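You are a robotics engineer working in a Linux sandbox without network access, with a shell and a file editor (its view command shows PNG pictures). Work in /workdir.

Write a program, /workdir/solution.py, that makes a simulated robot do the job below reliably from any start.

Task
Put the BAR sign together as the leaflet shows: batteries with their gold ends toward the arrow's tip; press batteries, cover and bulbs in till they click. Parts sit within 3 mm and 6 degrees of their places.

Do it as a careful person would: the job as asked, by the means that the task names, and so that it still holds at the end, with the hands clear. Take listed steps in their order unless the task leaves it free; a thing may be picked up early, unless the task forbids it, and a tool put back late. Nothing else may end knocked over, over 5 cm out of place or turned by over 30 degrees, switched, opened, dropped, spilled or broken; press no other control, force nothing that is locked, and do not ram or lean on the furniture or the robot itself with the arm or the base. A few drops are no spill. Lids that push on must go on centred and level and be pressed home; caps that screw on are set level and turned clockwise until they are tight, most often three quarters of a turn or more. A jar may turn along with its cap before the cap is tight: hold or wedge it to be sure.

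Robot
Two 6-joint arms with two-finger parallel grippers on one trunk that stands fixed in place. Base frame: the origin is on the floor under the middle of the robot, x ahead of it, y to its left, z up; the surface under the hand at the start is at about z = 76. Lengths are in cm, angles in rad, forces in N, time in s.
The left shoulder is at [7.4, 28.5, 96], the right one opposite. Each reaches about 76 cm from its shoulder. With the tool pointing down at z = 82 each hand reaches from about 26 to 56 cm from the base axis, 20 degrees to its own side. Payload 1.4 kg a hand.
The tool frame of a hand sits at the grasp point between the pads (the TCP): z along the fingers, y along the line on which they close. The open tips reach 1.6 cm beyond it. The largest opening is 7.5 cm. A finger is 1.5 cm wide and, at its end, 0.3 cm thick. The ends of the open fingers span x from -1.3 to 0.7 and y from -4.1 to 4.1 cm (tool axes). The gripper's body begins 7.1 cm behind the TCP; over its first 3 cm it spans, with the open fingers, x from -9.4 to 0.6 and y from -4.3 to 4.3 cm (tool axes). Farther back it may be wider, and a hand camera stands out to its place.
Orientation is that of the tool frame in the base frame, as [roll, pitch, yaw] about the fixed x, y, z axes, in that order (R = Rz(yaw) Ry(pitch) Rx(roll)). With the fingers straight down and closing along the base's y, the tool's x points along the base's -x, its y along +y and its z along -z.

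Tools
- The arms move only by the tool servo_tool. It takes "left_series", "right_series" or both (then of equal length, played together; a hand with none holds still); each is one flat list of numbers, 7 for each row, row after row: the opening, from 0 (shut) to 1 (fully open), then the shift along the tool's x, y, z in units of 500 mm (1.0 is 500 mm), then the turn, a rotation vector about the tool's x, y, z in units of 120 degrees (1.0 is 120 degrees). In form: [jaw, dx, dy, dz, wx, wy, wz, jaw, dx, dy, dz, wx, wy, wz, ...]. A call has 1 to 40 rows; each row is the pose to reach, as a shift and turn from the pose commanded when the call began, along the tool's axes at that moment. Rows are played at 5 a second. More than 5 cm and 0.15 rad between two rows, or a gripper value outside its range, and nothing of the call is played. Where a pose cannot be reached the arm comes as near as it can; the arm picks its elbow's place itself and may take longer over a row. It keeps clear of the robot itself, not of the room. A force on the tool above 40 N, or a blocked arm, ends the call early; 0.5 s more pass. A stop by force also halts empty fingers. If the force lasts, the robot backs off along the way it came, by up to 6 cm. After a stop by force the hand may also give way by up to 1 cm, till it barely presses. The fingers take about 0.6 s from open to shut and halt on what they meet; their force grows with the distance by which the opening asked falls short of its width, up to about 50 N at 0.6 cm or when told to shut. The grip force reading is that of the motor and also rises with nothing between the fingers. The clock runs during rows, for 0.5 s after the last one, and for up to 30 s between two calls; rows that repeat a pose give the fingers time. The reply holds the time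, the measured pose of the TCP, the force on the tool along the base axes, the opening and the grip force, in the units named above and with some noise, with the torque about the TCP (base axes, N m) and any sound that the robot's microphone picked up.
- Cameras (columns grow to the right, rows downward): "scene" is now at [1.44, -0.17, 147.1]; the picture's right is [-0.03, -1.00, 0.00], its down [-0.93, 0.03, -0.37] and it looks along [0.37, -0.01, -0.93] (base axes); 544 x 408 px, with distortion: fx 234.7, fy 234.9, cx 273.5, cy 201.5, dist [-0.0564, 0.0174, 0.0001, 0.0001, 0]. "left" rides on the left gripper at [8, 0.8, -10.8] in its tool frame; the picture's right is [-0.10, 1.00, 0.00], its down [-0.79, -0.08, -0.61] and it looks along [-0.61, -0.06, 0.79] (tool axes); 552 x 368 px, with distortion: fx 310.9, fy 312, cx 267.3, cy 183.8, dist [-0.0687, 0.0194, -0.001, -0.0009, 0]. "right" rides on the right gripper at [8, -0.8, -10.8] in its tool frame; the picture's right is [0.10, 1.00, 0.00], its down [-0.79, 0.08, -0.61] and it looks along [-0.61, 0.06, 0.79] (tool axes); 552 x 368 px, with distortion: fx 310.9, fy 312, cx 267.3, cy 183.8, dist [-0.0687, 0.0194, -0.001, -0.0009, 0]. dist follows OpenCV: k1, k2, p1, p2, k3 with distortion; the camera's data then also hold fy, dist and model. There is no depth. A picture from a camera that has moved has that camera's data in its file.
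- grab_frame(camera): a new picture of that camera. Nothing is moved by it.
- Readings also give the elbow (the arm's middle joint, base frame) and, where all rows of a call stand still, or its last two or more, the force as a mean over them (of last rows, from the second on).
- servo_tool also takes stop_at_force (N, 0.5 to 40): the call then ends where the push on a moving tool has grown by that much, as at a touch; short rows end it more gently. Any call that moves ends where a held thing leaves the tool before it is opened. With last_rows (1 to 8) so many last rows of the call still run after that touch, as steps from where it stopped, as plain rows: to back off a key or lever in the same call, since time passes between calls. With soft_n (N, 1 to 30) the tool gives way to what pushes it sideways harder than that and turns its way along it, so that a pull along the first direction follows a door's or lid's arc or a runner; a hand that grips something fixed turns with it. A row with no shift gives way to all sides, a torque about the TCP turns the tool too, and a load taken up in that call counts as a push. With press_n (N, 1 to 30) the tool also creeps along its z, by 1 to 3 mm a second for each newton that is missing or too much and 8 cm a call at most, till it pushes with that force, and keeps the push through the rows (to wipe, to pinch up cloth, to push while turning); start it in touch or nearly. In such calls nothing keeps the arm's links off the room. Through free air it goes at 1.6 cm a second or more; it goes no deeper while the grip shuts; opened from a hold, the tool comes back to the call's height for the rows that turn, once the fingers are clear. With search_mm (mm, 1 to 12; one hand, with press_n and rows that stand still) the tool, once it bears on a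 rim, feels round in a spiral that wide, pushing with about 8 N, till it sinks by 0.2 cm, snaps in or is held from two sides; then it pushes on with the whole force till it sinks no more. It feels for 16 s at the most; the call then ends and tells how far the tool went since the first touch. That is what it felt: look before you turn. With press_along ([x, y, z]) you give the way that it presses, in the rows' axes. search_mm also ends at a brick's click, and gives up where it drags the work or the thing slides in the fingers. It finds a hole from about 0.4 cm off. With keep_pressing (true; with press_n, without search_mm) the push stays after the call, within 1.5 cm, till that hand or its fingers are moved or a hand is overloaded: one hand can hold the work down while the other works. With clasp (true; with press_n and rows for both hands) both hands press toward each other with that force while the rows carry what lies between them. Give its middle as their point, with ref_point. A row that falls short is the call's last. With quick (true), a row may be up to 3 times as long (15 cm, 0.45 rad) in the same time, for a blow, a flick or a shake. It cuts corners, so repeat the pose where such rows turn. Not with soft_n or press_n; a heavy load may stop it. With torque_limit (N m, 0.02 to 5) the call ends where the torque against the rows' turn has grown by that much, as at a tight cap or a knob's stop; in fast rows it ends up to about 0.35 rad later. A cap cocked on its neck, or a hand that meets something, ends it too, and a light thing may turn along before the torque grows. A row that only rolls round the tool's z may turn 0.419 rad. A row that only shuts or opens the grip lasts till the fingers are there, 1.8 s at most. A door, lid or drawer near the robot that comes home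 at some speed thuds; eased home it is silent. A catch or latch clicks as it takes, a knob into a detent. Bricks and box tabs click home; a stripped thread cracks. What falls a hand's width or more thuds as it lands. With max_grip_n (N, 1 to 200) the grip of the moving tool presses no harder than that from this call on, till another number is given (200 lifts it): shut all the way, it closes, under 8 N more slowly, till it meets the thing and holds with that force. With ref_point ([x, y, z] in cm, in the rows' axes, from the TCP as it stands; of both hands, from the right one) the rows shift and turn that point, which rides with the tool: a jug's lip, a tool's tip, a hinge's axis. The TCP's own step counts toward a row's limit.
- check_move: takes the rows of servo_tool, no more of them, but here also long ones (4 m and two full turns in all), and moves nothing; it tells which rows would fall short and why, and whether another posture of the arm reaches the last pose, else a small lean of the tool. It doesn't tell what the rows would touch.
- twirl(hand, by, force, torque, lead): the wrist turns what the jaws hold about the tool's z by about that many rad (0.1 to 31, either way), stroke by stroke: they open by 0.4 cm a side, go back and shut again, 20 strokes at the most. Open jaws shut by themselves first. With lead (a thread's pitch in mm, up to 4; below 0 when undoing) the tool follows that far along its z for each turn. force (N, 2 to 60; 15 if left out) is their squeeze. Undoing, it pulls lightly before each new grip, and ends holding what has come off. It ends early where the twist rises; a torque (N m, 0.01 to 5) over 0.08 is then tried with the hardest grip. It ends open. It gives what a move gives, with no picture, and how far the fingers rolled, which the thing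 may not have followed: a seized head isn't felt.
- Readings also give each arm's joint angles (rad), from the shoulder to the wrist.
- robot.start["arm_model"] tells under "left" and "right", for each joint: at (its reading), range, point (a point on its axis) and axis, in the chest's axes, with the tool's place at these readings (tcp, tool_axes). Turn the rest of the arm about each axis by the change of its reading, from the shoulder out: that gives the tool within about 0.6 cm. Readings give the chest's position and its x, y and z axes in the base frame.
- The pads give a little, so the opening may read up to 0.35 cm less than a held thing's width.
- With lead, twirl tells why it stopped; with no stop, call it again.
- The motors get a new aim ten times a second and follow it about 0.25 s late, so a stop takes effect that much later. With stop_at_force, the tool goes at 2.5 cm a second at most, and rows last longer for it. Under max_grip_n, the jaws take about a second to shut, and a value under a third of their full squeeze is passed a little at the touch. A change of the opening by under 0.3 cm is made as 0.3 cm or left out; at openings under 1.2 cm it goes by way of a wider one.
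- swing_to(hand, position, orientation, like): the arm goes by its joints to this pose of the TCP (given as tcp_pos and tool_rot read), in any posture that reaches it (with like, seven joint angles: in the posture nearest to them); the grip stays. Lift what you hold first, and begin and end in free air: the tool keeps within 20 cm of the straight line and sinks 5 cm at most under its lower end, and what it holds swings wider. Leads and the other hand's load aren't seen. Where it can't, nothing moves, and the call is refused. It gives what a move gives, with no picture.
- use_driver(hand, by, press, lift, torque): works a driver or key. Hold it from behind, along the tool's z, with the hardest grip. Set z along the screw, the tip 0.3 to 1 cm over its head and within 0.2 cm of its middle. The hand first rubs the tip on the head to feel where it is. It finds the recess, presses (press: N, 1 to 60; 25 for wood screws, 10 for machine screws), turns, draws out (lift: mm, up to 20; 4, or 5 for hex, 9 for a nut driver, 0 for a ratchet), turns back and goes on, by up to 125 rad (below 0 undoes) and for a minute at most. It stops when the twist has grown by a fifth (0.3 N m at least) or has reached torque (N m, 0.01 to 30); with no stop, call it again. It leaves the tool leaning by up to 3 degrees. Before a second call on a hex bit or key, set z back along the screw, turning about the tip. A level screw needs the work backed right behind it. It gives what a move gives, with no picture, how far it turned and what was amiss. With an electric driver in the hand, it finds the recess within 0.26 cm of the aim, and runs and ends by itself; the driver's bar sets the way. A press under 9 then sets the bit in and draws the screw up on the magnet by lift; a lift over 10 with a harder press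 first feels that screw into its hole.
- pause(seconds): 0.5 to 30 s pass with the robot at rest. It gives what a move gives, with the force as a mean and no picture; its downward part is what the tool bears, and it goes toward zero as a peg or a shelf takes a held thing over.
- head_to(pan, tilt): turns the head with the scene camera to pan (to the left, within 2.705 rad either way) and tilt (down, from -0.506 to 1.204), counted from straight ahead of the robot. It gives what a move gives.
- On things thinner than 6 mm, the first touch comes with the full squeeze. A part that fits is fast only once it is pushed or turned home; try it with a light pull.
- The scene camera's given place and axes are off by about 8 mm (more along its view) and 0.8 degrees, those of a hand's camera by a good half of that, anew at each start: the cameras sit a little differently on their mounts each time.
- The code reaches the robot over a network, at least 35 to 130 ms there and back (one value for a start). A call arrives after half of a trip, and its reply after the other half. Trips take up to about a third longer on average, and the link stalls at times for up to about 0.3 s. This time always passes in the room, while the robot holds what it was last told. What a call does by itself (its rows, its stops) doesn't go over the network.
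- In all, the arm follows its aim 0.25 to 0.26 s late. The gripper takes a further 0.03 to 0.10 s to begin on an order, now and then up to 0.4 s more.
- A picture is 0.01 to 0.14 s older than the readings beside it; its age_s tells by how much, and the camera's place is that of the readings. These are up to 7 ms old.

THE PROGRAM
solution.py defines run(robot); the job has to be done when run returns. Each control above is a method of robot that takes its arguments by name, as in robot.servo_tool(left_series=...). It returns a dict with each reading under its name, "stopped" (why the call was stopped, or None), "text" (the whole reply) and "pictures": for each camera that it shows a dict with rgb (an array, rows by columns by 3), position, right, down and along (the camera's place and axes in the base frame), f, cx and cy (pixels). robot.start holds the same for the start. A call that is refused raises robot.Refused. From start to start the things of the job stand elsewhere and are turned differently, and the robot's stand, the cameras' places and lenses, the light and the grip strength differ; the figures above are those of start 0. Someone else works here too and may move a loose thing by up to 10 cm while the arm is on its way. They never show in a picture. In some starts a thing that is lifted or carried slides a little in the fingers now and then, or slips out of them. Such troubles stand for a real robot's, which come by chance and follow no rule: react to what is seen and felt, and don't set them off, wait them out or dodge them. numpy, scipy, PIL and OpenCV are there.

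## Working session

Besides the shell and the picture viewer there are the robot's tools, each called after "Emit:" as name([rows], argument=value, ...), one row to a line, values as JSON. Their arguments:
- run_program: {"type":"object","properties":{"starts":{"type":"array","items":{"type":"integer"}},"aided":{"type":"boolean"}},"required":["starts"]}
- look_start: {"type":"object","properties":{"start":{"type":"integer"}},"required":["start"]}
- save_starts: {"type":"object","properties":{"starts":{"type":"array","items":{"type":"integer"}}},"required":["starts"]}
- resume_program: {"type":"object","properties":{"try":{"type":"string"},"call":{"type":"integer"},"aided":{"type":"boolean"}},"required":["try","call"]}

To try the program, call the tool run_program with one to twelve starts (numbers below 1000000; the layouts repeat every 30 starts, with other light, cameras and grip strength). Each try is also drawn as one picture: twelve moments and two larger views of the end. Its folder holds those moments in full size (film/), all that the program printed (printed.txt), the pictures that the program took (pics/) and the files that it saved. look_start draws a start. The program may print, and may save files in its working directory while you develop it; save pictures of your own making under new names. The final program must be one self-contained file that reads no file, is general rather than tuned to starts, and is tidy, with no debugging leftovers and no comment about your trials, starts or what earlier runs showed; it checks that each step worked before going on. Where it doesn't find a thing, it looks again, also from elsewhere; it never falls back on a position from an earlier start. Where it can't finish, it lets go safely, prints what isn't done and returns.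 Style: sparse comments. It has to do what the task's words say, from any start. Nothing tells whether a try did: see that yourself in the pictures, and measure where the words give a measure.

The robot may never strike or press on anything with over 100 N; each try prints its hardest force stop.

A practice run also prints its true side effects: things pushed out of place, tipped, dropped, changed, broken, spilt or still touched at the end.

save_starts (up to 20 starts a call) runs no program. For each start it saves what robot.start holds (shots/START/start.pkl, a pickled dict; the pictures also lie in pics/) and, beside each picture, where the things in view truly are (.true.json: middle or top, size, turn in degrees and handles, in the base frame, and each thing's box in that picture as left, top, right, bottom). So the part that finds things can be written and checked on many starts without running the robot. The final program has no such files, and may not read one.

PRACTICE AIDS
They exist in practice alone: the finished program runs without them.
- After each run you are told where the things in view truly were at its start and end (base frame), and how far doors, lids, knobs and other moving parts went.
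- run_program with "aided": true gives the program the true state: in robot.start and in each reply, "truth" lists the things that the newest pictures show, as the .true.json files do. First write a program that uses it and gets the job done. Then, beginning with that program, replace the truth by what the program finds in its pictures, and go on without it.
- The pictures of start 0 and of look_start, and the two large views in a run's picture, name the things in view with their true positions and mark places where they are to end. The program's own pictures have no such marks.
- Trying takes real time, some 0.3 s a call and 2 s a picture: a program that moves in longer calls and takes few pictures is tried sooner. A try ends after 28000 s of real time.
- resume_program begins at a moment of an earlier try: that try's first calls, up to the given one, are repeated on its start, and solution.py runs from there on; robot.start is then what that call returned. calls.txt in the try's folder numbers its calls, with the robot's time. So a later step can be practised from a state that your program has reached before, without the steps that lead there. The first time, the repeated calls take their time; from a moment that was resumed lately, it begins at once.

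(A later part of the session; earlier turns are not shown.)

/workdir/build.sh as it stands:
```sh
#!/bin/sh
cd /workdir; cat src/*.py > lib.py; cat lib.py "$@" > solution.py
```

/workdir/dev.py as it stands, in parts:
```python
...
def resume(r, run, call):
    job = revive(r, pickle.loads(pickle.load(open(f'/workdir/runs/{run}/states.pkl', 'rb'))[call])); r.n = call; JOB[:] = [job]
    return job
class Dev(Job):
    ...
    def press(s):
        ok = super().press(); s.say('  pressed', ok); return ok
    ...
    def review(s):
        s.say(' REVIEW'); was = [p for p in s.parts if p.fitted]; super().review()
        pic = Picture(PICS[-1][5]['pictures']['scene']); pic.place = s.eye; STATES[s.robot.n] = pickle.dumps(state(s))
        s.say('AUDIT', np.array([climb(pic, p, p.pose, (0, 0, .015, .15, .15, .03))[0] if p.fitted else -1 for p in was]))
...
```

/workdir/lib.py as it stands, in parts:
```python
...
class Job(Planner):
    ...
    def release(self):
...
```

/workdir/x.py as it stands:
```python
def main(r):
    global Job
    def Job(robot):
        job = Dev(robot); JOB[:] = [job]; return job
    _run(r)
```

```bash
cd /workdir && sed -n 1,75p runs/032_start39/out.txt | cut -c1-190; cat src/e_arm.py
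```

```text
6 board [ 59.92 -10.06  77.2 ] y-89 t0 sign [60.29 10.65 77.2 ] y-90 t0
    battery [39.37 21.36 76.71] y142 t4 T[40.1, 20.9, 76.7] y145 t0
    battery [41.57 11.22 76.64] y141 t3 T[42.2, 10.7, 76.7] y141 t0
    cover [ 70.35 -40.    78.25] y42 t6 T[70.2, -40.6, 78.2] y36 t0
    tile B [ 60.78 -46.42  78.02] y-87 t3 T[61.0, -46.9, 78.2] y-85 t0
    tile A [ 70.65 -30.33  78.02] y-93 t3 T[71.0, -31.0, 78.2] y-90 t0
    tile R [ 63.41 -29.28  78.05] y-1 t0 T[63.9, -29.9, 78.2] y-4 t0
18 calibrated left 6
31 calibrated right 6
31 ADVANCE battery [-13.27   1.49] t 63 real 64
34  spot battery 58/0.85 [39.49 21.28 76.6 ] y145 t1 T[40.1, 20.9, 76.7] y145 t0
36  spot battery 57/0.84 [41.5  11.08 76.79] y142 t2 T[42.2, 10.7, 76.7] y141 t0
38  spot battery 59/0.87 [41.51 11.03 76.74] y142 t2 T[42.2, 10.7, 76.7] y141 t0
38  plan battery 10.3 left tilt 0 span 1.4 direct True
40  spot battery nofit  T[39.7, 28.9, 76.7] y136 t137
Trying again: the battery is not where it was.
40  REVIEW
42 board [ 59.92 -10.06  77.2 ] y-89 t0 sign [60.29 10.65 77.2 ] y-90 t0
    battery [38.99 29.32 76.63] y132 t5 T[39.7, 28.9, 76.7] y136 t137
42 AUDIT []
42 ADVANCE battery [-13.27   1.49] t 83 real 85
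44  spot battery 64/0.94 [38.91 29.39 76.71] y136 t1 T[39.7, 28.9, 76.7] y136 t137
44  plan battery 9.9 left tilt 0 span 1.4 direct True
46  spot battery 62/0.91 [38.81 29.28 76.62] y136 t1 T[39.7, 28.9, 76.7] y136 t137
47   landed [0.01 0.03 0.05]
50   held 24/0.89 d[-0.   -0.02 -0.15] [ 0.  -1.  -0.1] w1.3 at [ 0.08 -0.02  1.2 ]
53   obs [-0.4   0.14  3.27] [ 0.2  0.9 -0.3] sign 135/0.97 held 24/0.92 d[ 0.03  0.01 -0.04] [-0.  -0.1  0.1] w1.3 T[62.0, 23.4, 83.3] y-91 t152
55   obs [-0.08  0.08  1.82] [0.1 0.2 0. ] sign 137/1.00 held 24/0.92 d[-0.01 -0.01  0.01] [-0.  -0.1  0. ] w1.3 T[62.3, 23.4, 81.9] y-90 t153
58   obs [-0.04  0.15  0.35] [0.4 0.1 0.4] sign 133/0.99 held 18/0.90 d[-0.04  0.01  0.01] [ 0.  -0.2 -0. ] w1.3 T[62.4, 23.4, 80.4] y-90 t153
63   pressed False
66   obs [0.07 0.13 0.07] [ 1.1  3.3 -2.2] sign 135/0.96 held 17/0.81 d[ 0.01 -0.01  0.01] [-0.  -0.1  0.3] w1.3 T[61.3, 23.5, 80.2] y-90 t151
69   obs [0.05 0.13 0.08] [ 0.9  1.  -0.9] sign 136/0.99 held 15/0.79 d[ 0.    0.01 -0.01] [ 0.  -0.5 -0.3] w1.3 T[60.8, 23.6, 80.2] y-88 t153
74   pressed False
77   obs [0.07 0.11 0.05] [ 0.9  3.7 -2.2] sign 134/0.96 held 14/0.74 d[ 0.02 -0.01  0.03] [-0.  -0.4  0.3] w1.3 T[59.4, 23.7, 80.1] y-86 t152
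80   obs [0.06 0.11 0.06] [ 0.8  1.6 -1.9] sign 132/0.96 held 16/0.73 d[ 0.  0. -0.] [-0.  -0.   0.2] w1.3 T[58.6, 23.7, 80.1] y-84 t154
    82 servo l 6  [58.48 24.5  80.89] F [-0.1 -0.8 16.7] w 1.3  snap
82   pressed True
87 ADVANCE battery [-13.27  -1.49] t 155 real 229
89  spot battery 56/0.82 [41.6  11.03 76.64] y142 t0 T[42.2, 10.7, 76.7] y141 t0
91  spot battery 58/0.85 [41.46 11.05 76.78] y142 t1 T[42.2, 10.7, 76.7] y141 t0
91  plan battery 6.0 left tilt 1 span 1.4 direct True
93  spot battery 58/0.85 [41.4  11.09 76.76] y142 t0 T[42.2, 10.7, 76.7] y141 t0
94   landed [-0.15  0.04 -0.05]
97   held 22/0.85 d[-0.06 -0.01 -0.03] [-0.   0.3  0.1] w1.3 at [-0.11 -0.01  1.22]
100   obs [-0.07 -0.    3.55] [-0.1 -0.  -0.3] sign 140/0.97 held 26/1.00 d[ 0.02  0.   -0.02] [ 0.  -0.1  0.1] w1.3 T[55.5, 23.2, 83.6] y-83 t1
102   obs [-0.08 -0.02  1.78] [ 0.2  0.  -0.3] sign 132/0.99 held 24/0.92 d[-0.   -0.    0.01] [0.  0.  0.2] w1.3 T[55.5, 23.2, 81.8] y-83 t1
105   obs [-0.08  0.1   0.41] [0.1 0.3 0. ] sign 133/0.99 held 17/0.94 d[-0.02  0.    0.01] [ 0.  -0.1  0.1] w1.3 T[55.5, 23.3, 80.5] y-82 t1
    107 servo l 5  [55.91 24.02 80.85] F [ 1.1  0.3 14.3] w 1.3  snap
107   pressed True
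112  REVIEW
114 board [ 59.92 -10.06  77.2 ] y-89 t0 sign [58.14 10.85 77.2 ] y-82 t0
114 AUDIT [0.81 0.89]
114 ADVANCE cover [-13.27   0.  ] t 199 real 288
116  spot cover 79/0.96 [ 69.97 -39.94  78.33] y36 t1 T[70.2, -40.6, 78.2] y36 t0
118  spot tile B 128/0.98 [ 60.71 -46.42  78.14] y-84 t1 T[61.0, -46.9, 78.2] y-85 t0
120  spot tile A 104/1.00 [ 70.59 -30.4   78.16] y-90 t1 T[71.0, -31.0, 78.2] y-90 t0
122  spot tile R 123/0.97 [ 63.38 -29.42  78.23] y-4 t1 T[63.9, -29.9, 78.2] y-4 t0
122  plan cover 15.9 right tilt 49 span 6.0 direct False
124  spot cover 77/0.96 [ 70.01 -39.93  78.35] y37 t1 T[70.2, -40.6, 78.2] y36 t0
125   landed [ 0.03 -0.07 -0.03]
128   held 51/0.84 d[-0.05  0.11 -0.15] [-3.3 -0.6 -2.5] w5.9 at [-1.03  0.11  3.17]
128  set down 
130   held 59/0.98 d[-0.07  0.05  0.01] [-0.1  0.5 -0.6] w5.9 at [-1.1   0.16  3.18]
136  spot cover 70/0.85 [39.08  6.27 77.24] y23 t1 T[39.9, 6.0, 77.0] y22 t0
136 ADVANCE cover [-13.27   0.  ] t 246 real 333
136  plan cover 2.7 left tilt 26 span 6.1 direct True
139  spot cover 82/1.00 [39.16  6.4  77.21] y22 t1 T[39.9, 6.0, 77.0] y22 t0
140   landed [-0.09  0.08  0.01]
143   held 44/0.81 d[-0.08  0.01 -0.11] [1.4 0.3 3. ] w5.9 at [0.26 0.01 1.48]
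145   obs [-0.18 -0.05  3.4 ] [0.6 0.6 3.9] sign 233/0.81 held 52/0.96 d[-0.11 -0.02  0.03] [-1.1  0.2 -3.4] w5.83 T[56.9, 23.4, 83.5] y-79 t1
147   obs [-0.01 -0.13  2.07] [-0. -0. -0.] sign 243/0.88 held 48/0.91 d[-0.   -0.01  0.01] [ 0.3 -0.3  0.1] w5.8 T[57.1, 23.3, 82.1] y-82 t0
150   obs [-0.04  0.05  0.09] [-0.2 -0.5  0.1] sign 181/0.88 held 35/1.00 d[0.01 0.02 0.01] [-0.6 -0.2 -0.2] w5.8 T[57.0, 23.5, 80.2] y-83 t1
    152 servo l 5  [56.65 24.62 81.27] F [ 2.2 -0.6 15.1] w 5.8  snap
152   pressed True
157 ADVANCE tile B [-5.8  0. ] t 283 real 379
# ---------------------------------------------------------------- arms

JOINTS = [0, 1, 3, 4, 5, 6]
# Learnt for each arm: six joint offsets, the sag of three joints, the base's shift, the first joint's play.
ERROR_SPREAD = np.array([0.04] * 6 + [0.012] * 3 + [1.5] * 3 + [0.002])
PLAY = np.array([0.0022, 0.0005, 0.0005, 0.0005, 0.001, 0.0005])
TRAIL = np.array([0.0024, 0.006, 0.004, 0.004, 0.0034, 0.0032])
STIFFNESS = np.array([6000, 7500, 6500, 1100, 1000, 1000])


class Arm:
    def __init__(self, robot, side):
        self.robot, self.side = robot, side
        start, model = robot.start, robot.start['arm_model'][side]
        chest = pose(start['chest position'], rot(rotvec(np.array(start['chest axes']).T)))
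        self.zero, self.limits = np.array(model['at'])[JOINTS], np.array(model['range'])[JOINTS]
        self.points = apply(chest, np.array(model['point'])[JOINTS])
        self.axes = unit(np.array(model['axis'])[JOINTS] @ chest[:3, :3].T)
        self.tool_at_zero = chest @ pose(model['tcp'], rot(rotvec(np.array(model['tool_axes']).T)))
        self.base = self.points[0]
        upper, fore = unit(np.diff(self.points[1:4], axis=0))
        self.limits[2, 0] = self.zero[2] - np.arccos(upper @ fore)
        self.outward = np.sign(self.base[1])
        self.forget()
        self.way = np.zeros(6)
        self.heard, self.load = '', np.zeros((0, 3))
        self.note(start)
        self.command, self.aim, self.astray = self.read, self.q, False
        self.opening, self.measured = self.width, False
        self.mount = inv(self.read) @ Picture(start['pictures'][side]).place

    def forget(self):
        self.errors, self.sightings = np.zeros(len(ERROR_SPREAD)), []

    def note(self, reply):
        turn = Rotation.from_euler('xyz', reply[self.side + '_tool_rot']).as_matrix()
        self.read = pose(reply[self.side + '_tcp_pos'], turn)
        self.q = self.inverse(self.read[None], np.array(reply[self.side + '_joint angles'])[JOINTS], False)[0][0]
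        self.width = reply[self.side + '_width']
        self.force = np.array(reply[self.side + '_contact_force'])

    def chain(self, q):
        """Tool poses, joint points and joint axes for rows of joint angles."""
        T, points, axes = np.tile(np.eye(4), (len(q), 1, 1)), [], []
        for point, axis, angle in zip(self.points, self.axes, (q - self.zero).T):
            points.append(T[:, :3, :3] @ point + T[:, :3, 3])
            axes.append(T[:, :3, :3] @ axis)
            link = np.tile(np.eye(4), (len(q), 1, 1))
            link[:, :3, :3] = Rotation.from_rotvec(np.outer(angle, axis)).as_matrix()
            link[:, :3, 3] = point - link[:, :3, :3] @ point
            T = T @ link
        return T @ self.tool_at_zero, np.stack(points, 1), np.stack(axes, 1)

    def true_chain(self, q, errors):
        T, points, axes = self.chain(q)
        true = q + errors[:6]
        levers = np.cross(axes[:, 1:4], T[:, None, :3, 3] - points[:, 1:4])[..., 2]
        true[:, 1:4] += errors[6:9] * levers / 40
        T, points, axes = self.chain(true)
        return pose(errors[9:12]) @ T, points + errors[9:12], axes

    def inverse(self, goals, q=None, true=True):
        """Joint angles for tool poses, and how far each set stays inside the joints' ranges."""
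        if q is None:
            q = np.tile([0, 0.7, 1.3, 0.8, np.pi / 2, 0], (len(goals), 1))
            for joint, now, wanted in ((0, lambda T: T[:, :3, 3] - self.base, goals[:, :3, 3] - self.base),
                                       (5, lambda T: T[:, :3, 1], goals[:, :3, 1])):
                T, _, axes = self.chain(q)
                turn = np.arctan2(wanted[:, 1], wanted[:, 0]) - np.arctan2(now(T)[:, 1], now(T)[:, 0])
                q[:, joint] += turn * np.sign(axes[:, joint, 2])
        q = np.broadcast_to(q, (len(goals), 6)).copy()
        busy, miss = np.arange(len(goals)), np.ones(len(goals))
        for _ in range(25):
            T, points, axes = self.true_chain(q[busy], self.errors) if true else self.chain(q[busy])
            turn = rotvec(goals[busy, :3, :3] @ T[:, :3, :3].transpose(0, 2, 1))
            e = np.c_[(goals[busy, :3, 3] - T[:, :3, 3]) / 30, turn]
            Jt = np.concatenate([np.cross(axes, T[:, None, :3, 3] - points) / 30, axes], 2)
            step = np.linalg.solve(Jt @ Jt.transpose(0, 2, 1) + 1e-5 * np.eye(6), Jt @ e[..., None])[..., 0]
            q[busy] += step / np.maximum(1, np.abs(step).max(1) / 0.4)[:, None]
            miss[busy] = np.abs(e).max(1)
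            busy = busy[miss[busy] > 5e-5]
            if not len(busy):
                break
        q[:, [0, 5]] = (q[:, [0, 5]] + np.pi) % (2 * np.pi) - np.pi
        margin = np.minimum(q - self.limits[:, 0], self.limits[:, 1] - q)
        margin[:, 2] *= np.abs(margin[:, 2])  # a nearly straight elbow leaves little reach to spare
        return q, np.where(miss < 1e-3, margin.min(1), -1)

    def first_reached(self, goals, margin=0.25):
        reached = self.inverse(np.array(goals))[1] > margin
        return goals[reached.argmax()] if reached.any() else None

    def predicted(self, q, way, errors):
        play = PLAY + np.eye(6)[0] * errors[12]
        return self.true_chain(np.atleast_2d(q - play * way), errors)[0]

    @property
    def tool(self):
        """Where the tool truly is, as far as is known."""
        return self.predicted(self.q, self.way, self.errors)[0]

    def learn(self, tool, info):
        """Refits the arm's errors with one more sighting of the tool's true pose."""
        floor = np.diag(np.square([0.0015] * 3 + [0.05] * 3))
        weight = np.linalg.cholesky(np.linalg.inv(np.linalg.inv(info + 1e-3 * np.eye(6)) + floor)).T
        self.sightings.append((self.q, self.way, tool, weight))
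        q, way, seen, weights = (np.array(column) for column in zip(*self.sightings))

        def miss(errors):
            D = inv(seen) @ self.predicted(q, way, errors)
            return (weights @ np.c_[rotvec(D[:, :3, :3]), D[:, :3, 3]][..., None])[..., 0]

        prior = np.diag(1 / ERROR_SPREAD ** 2)
        for _ in range(3):
            r = miss(self.errors)
            J = np.array([(miss(self.errors + e) - r).ravel() for e in np.eye(len(prior)) * 1e-5]).T / 1e-5
            weighted = J.T * np.repeat(1 / (1 + (r ** 2).sum(1) / 40), 6)
            self.errors = self.errors - np.linalg.solve(weighted @ J + prior, weighted @ r.ravel() + prior @ self.errors)

    def play(self, poses, opening=None):
        """Sends commanded poses to the robot and tells whether all of them were played."""
        self.opening = float(np.clip(self.opening if opening is None else opening, 0, FULL))
        for i in range(0, len(poses), 40):
            moves = [between(self.command, T) for T in poses[i:i + 40]]
            rows = [np.r_[self.opening / FULL, d[3:] / 50, d[:3] / (120 * DEG)] for d in moves]
            try:
                reply = self.robot.servo_tool(**{self.side + '_series': np.ravel(rows).tolist()})
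            except self.robot.Refused as refusal:
                self.astray = True
                raise Trouble(f'a move was refused ({refusal})')
            self.note(reply)
            self.heard += reply.get('heard') or ''
            self.command = poses[i:i + 40][-1]
            if reply['stopped'] or 'out of reach' in reply['text']:
                self.command, self.aim, self.astray = self.read, self.q, True
                return False
        return True

    def rows(self, aims, pace=1.0):
        rows = []
        for a, b in zip(aims, aims[1:]):
            T = self.chain(np.linspace(a, b, 9))[0]
            d = np.array([between(A, B) for A, B in zip(T, T[1:])])
            n = int(max(norm(d[:, 3:]).max() / 3.2, norm(d[:, :3]).max() / 0.11) * 8 / pace) + 1
            rows += list(self.chain(np.linspace(a, b, n + 1)[1:])[0])
        return rows

    def push(self, force, origin=None):
        """The joints are springs: aims them so far beyond origin, or where they stand, that the tool pushes with this force."""
        self.regain()
        T, points, axes = self.true_chain(self.q[None], self.errors)
        aim = (self.q if origin is None else origin) + np.cross(axes[0], T[0, :3, 3] - points[0]) @ force / STIFFNESS
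        rows = self.rows([self.aim, aim], 0.4)
        if self.play(rows + rows[-1:] * 2):
            self.aim = aim

    def follow(self, path, opening=None):
        """Moves through joint angles, leading each joint by as much as friction makes it trail."""
        play = PLAY + np.eye(6)[0] * self.errors[12]
        last, way, aims = self.q - play * self.way, self.way, [self.aim]
        for q in path:
            way = np.where(np.abs(q - last) > 4e-4, np.sign(q - last), way)
            aims.append(q + (play + TRAIL) * way)
            last = q
        rows = self.rows(aims)
        self.way = way
        if not self.play(rows + rows[-1:], opening):
            raise Trouble(f'the {self.side} arm was stopped')
        self.aim = aims[-1]

    def straight(self, *goals, step=2.5, opening=None):
        """Moves the tool along straight lines, and waits where the way turns back so as not to cut the corner."""
        self.regain()
        tools, before = [], np.zeros(3)
        for start, goal in zip((self.tool,) + goals, goals):
            d, shift = between(start, goal), goal[:3, 3] - start[:3, 3]
            n = int(max(norm(d[3:]) / step, norm(d[:3]) / 0.09)) + 1
            tools += [start] * 3 * int(shift @ before < 0) + [start @ motion(d * (i + 1) / n) for i in range(n)]
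            before = shift
        path, margin = self.inverse(np.array(tools), self.q)
        if margin.min() < 0:
            raise Trouble('a pose is out of reach')
        self.follow(path, opening)

    def rise(self, height):
        """Goes straight up, or at full stretch as nearly so as it can."""
        inward = unit((self.base - self.tool[:3, 3]) * (1, 1, 0))
        goals = [shifted(self.tool, height * Z + back * inward) for back in (0, 0.15, 0.3, 0.6, 1, 2)]
        self.straight(goals[(self.inverse(np.array(goals))[1] > 0.01).argmax()])

    def gaps(self, tools, boxes, width):
        """How clear of the boxes the hand and the points of its load stay at each pose."""
        balls = np.vstack([hand_points(width), np.c_[self.load, np.zeros(len(self.load))]])
        P = balls[:, :3] @ tools[:, :3, :3].transpose(0, 2, 1) + tools[:, None, :3, 3]
        return (clearance(P, boxes) - balls[:, 3]).min(1)

    def travel(self, goal, boxes, opening=FULL):
        """Goes to a pose in free air, arching over whatever is in the way."""
        self.regain()
        end, margin = self.inverse(goal[None])
        if margin[0] < 0:
            raise Trouble('a pose is out of reach')
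        tools = self.true_chain(np.linspace(self.q, end[0], 9), self.errors)[0]
        length = norm(np.diff(tools[:, :3, 3], axis=0)).sum() + 15 * norm(between(tools[0], goal)[:3])
        share = np.linspace(0, 1, int(length / 3) + 3)
        plain = self.q + np.outer(share, end[0] - self.q)
        tools = self.true_chain(plain, self.errors)[0]
        inward = unit((self.base - tools[:, :3, 3]) * (1, 1, 0))
        ramp = np.minimum(share, 1 - share) * length
        opening = self.opening if len(self.load) else opening
        best = None
        for up, back in ((0, 0), (2, 0), (3, 3), (5, 1), (6, 6), (9, 3), (10, 10), (14, 8), (16, 16)):
            arch = tools.copy()
            arch[:, :3, 3] += (up * Z + back * inward) * np.tanh(1.2 * ramp / (up + 1))[:, None]
            path, margin = self.inverse(arch, plain)
            gaps = self.gaps(arch, boxes, max(self.width, opening))
            needed = np.minimum(1.8, np.minimum(gaps[0] + 0.2 * share * length, gaps[-1] + 0.2 * (1 - share) * length))
            short = (needed - gaps).max()
            if margin[1:].min() >= 0 and (best is None or short < best[0]):
                best = short, path
                if short < 0.05:
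                    break
        if best is None or best[0] > 1.2:
            raise Trouble('no clear way')
        self.follow(best[1][1:], opening)

    def grip(self, opening):
        self.regain()
        self.play([self.command] * 4, opening)

    def regain(self):
        """After a stop the commanded pose is unknown; an absolute move in free air settles it again."""
        if self.astray:
            angles = Rotation.from_matrix(self.read[:3, :3]).as_euler('xyz')
            goal, q = self.read, self.q
            try:
                self.note(self.robot.swing_to(hand=self.side, position=goal[:3, 3].tolist(), orientation=angles.tolist(),
                                              like=np.insert(q, 2, 0).tolist()))
            except self.robot.Refused:
                return
            self.command, self.aim, self.astray = goal, q, False

    def picture(self, mask=True):
        reply = self.robot.grab_frame(camera=self.side)
        self.heard += reply.get('heard') or ''
        pic = Picture(reply['pictures'][self.side])
        pic.place = self.tool @ self.mount
        for piece in hand_outlines(self.width) if mask else []:
            pic.cover(apply(inv(self.mount), piece))
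        return pic

    def measure_mount(self):
        """Finds how the camera sits on the hand from the outlines of its open fingers."""
        pic = self.picture(mask=False)
        fit = Fit(pic, self.tool, lambda eye: finger_edges(self.width), [0.004] * 3 + [0.4] * 3,
                  [24, 18, 12, 8, 5, 3, 2], pivot=pic.place)
        if fit.share > 0.7:
            self.mount, self.measured = inv(fit.pose) @ pic.place, True
            self.forget()
```

```bash
cd /workdir && cat > xr.py <<'EOF'
def main(r):
    job = resume(r, '032_start39', 58)
    r.loud = True
    job.arm.heard = ''
    job.press()
    job.release()
    job.review()
EOF
./build.sh dev.py xr.py
```

```text
(no output)
```

Emit:
resume_program(try="032_start39", call=58, aided=true)

```text
start 39: the program ran to its end; ended at 142 s after 17 calls; force stops 0; side effects: none; picture: runs/034_start39/film.png
truly, at the start (base frame, cm): cream letter tile middle [61.0, -46.9, 78.2], turned -85.0 degrees; yellow letter tile middle [71.0, -31.0, 78.2], turned -90.0 degrees; teal letter tile middle [63.9, -29.9, 78.2], turned -4.0 degrees; yellow globe bulb middle [48.9, -26.5, 79.9], turned -90.0 degrees; yellow globe bulb middle [54.7, -26.5, 79.9], turned -90.0 degrees; white globe bulb middle [48.9, -38.5, 79.9], turned -90.0 degrees; white globe bulb middle [54.7, -38.5, 79.9], turned -90.0 degrees; yellow globe bulb middle [54.7, -32.5, 79.9], turned -90.0 degrees; yellow globe bulb middle [54.7, -44.5, 79.9], turned -90.0 degrees; white globe bulb middle [48.9, -44.5, 79.9], turned -90.0 degrees; yellow globe bulb middle [48.9, -32.5, 79.9], turned -90.0 degrees; battery middle [42.2, 10.7, 76.7], turned 141.0 degrees; battery middle [40.1, 20.9, 76.7], turned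 145.0 degrees; battery cover middle [70.2, -40.6, 78.2], turned 36.0 degrees; arrow sign middle [61.0, 9.9, 78.8], turned -90.0 degrees; green project board middle [60.5, -10.5, 77.5], turned -90.0 degrees
truly, at the end (base frame, cm): cream letter tile middle [61.0, -46.9, 78.2], turned -85.0 degrees; yellow letter tile middle [71.0, -31.0, 78.2], turned -90.0 degrees; teal letter tile middle [63.9, -29.9, 78.2], turned -4.0 degrees; yellow globe bulb middle [48.9, -26.5, 79.9], turned -90.0 degrees; yellow globe bulb middle [54.7, -26.5, 79.9], turned -90.0 degrees; white globe bulb middle [48.9, -38.5, 79.9], turned -90.0 degrees; white globe bulb middle [54.7, -38.5, 79.9], turned -90.0 degrees; yellow globe bulb middle [54.7, -32.5, 79.9], turned -90.0 degrees; yellow globe bulb middle [54.7, -44.5, 79.9], turned -90.0 degrees; white globe bulb middle [48.9, -44.5, 79.9], turned -90.0 degrees; yellow globe bulb middle [48.9, -32.5, 79.9], turned -90.0 degrees; battery middle [42.2, 10.7, 76.7], turned 141.0 degrees; battery middle [62.5, 23.4, 80.0], turned -90.0 degrees; battery cover middle [70.2, -40.6, 78.2], turned 36.0 degrees; teal t-shirt middle [34.1, 63.9, 79.1], its own corners (two of the hem, then the upper outer ends) [[30.9, 62.8, 76.9], [33.5, 62.1, 76.1], [39.9, 55.3, 76.1], [31.4, 73.9, 76.2]], the middle of its top edge [38.5, 65.6, 76.2], 21% lying open; blunt pencil middle [47.5, -70.1, 76.4], turned -91.0 degrees
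truly, parts that move: coin tube rack slides from 0 (shut) to 40 (open) mm: -0 at the start, -0 to -0 on the way, -0 at the end; stapler arm turns from 0 (shut) to 12 (open) degrees: -0 at the start, -0 to -0 on the way, -0 at the end; top left desk drawer slides from 0 (shut) to 297 (open) mm: 0 at the start, 0 to 0 on the way, 0 at the end
```

```bash
cd /workdir && cut -c1-200 runs/034_start39/out.txt
```

```text
    59 servo l 5  [62.54 24.12 81.13] F [ 1.2 -0.4  7.5] w 1.3  
    60 servo l 6  [62.41 24.21 80.87] F [-2.8  0.3 15. ] w 1.3  
    61 servo l 6  [62.14 24.24 80.48] F [-1.8 -0.2 22.9] w 1.3  
    62 servo l 6  [61.88 24.3  79.75] F [ 0.2 -0.3 27.8] w 1.3  
    63 servo l 16  [62.67 24.04 81.25] F [-0.8 -0.2  3.3] w 1.3  
    64 servo l 4  [62.7  24.06 81.34] F [0.9 0.5 2.2] w 1.3  
    65 servo l 4  [62.85 24.04 81.42] F [1.7 0.3 0.5] w 1.76  
    66 servo l 2  [62.73 23.89 81.62] F [-2.   0.8 -1.5] w 1.76  
    67 servo l 4  [62.69 23.9  81.64] F [-2.   0.6  0.3] w 1.3  
    68 servo l 8  [62.54 24.14 81.21] F [-2.1 -0.1  7.7] w 1.3  snap
68   pressed True
    69 servo l 7  [62.67 24.11 81.43] F [-0.9 -0.1  1.4] w 1.3  
    70 servo l 4  [62.71 24.1  81.45] F [-0.2  0.   0.9] w 2.09  
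    71 servo l 4  [62.56 24.   85.5 ] F [-0.3  0.2 -1.5] w 2.09  
    72 servo l 4  [62.67 24.02 85.91] F [ 3.1 -0.7  0.1] w 7.49  
73  REVIEW
    74 servo l 28  [21.19 47.48 98.63] F [2.6 2.  1.1] w 7.49  
75 board [ 59.92 -10.06  77.2 ] y-89 t0 sign [60.3  10.63 77.2 ] y-90 t0
75 AUDIT []
```

```bash
cd /workdir && ./build.sh dev.py x.py && cp -r src src_bak_034
```

```text
(no output)
```

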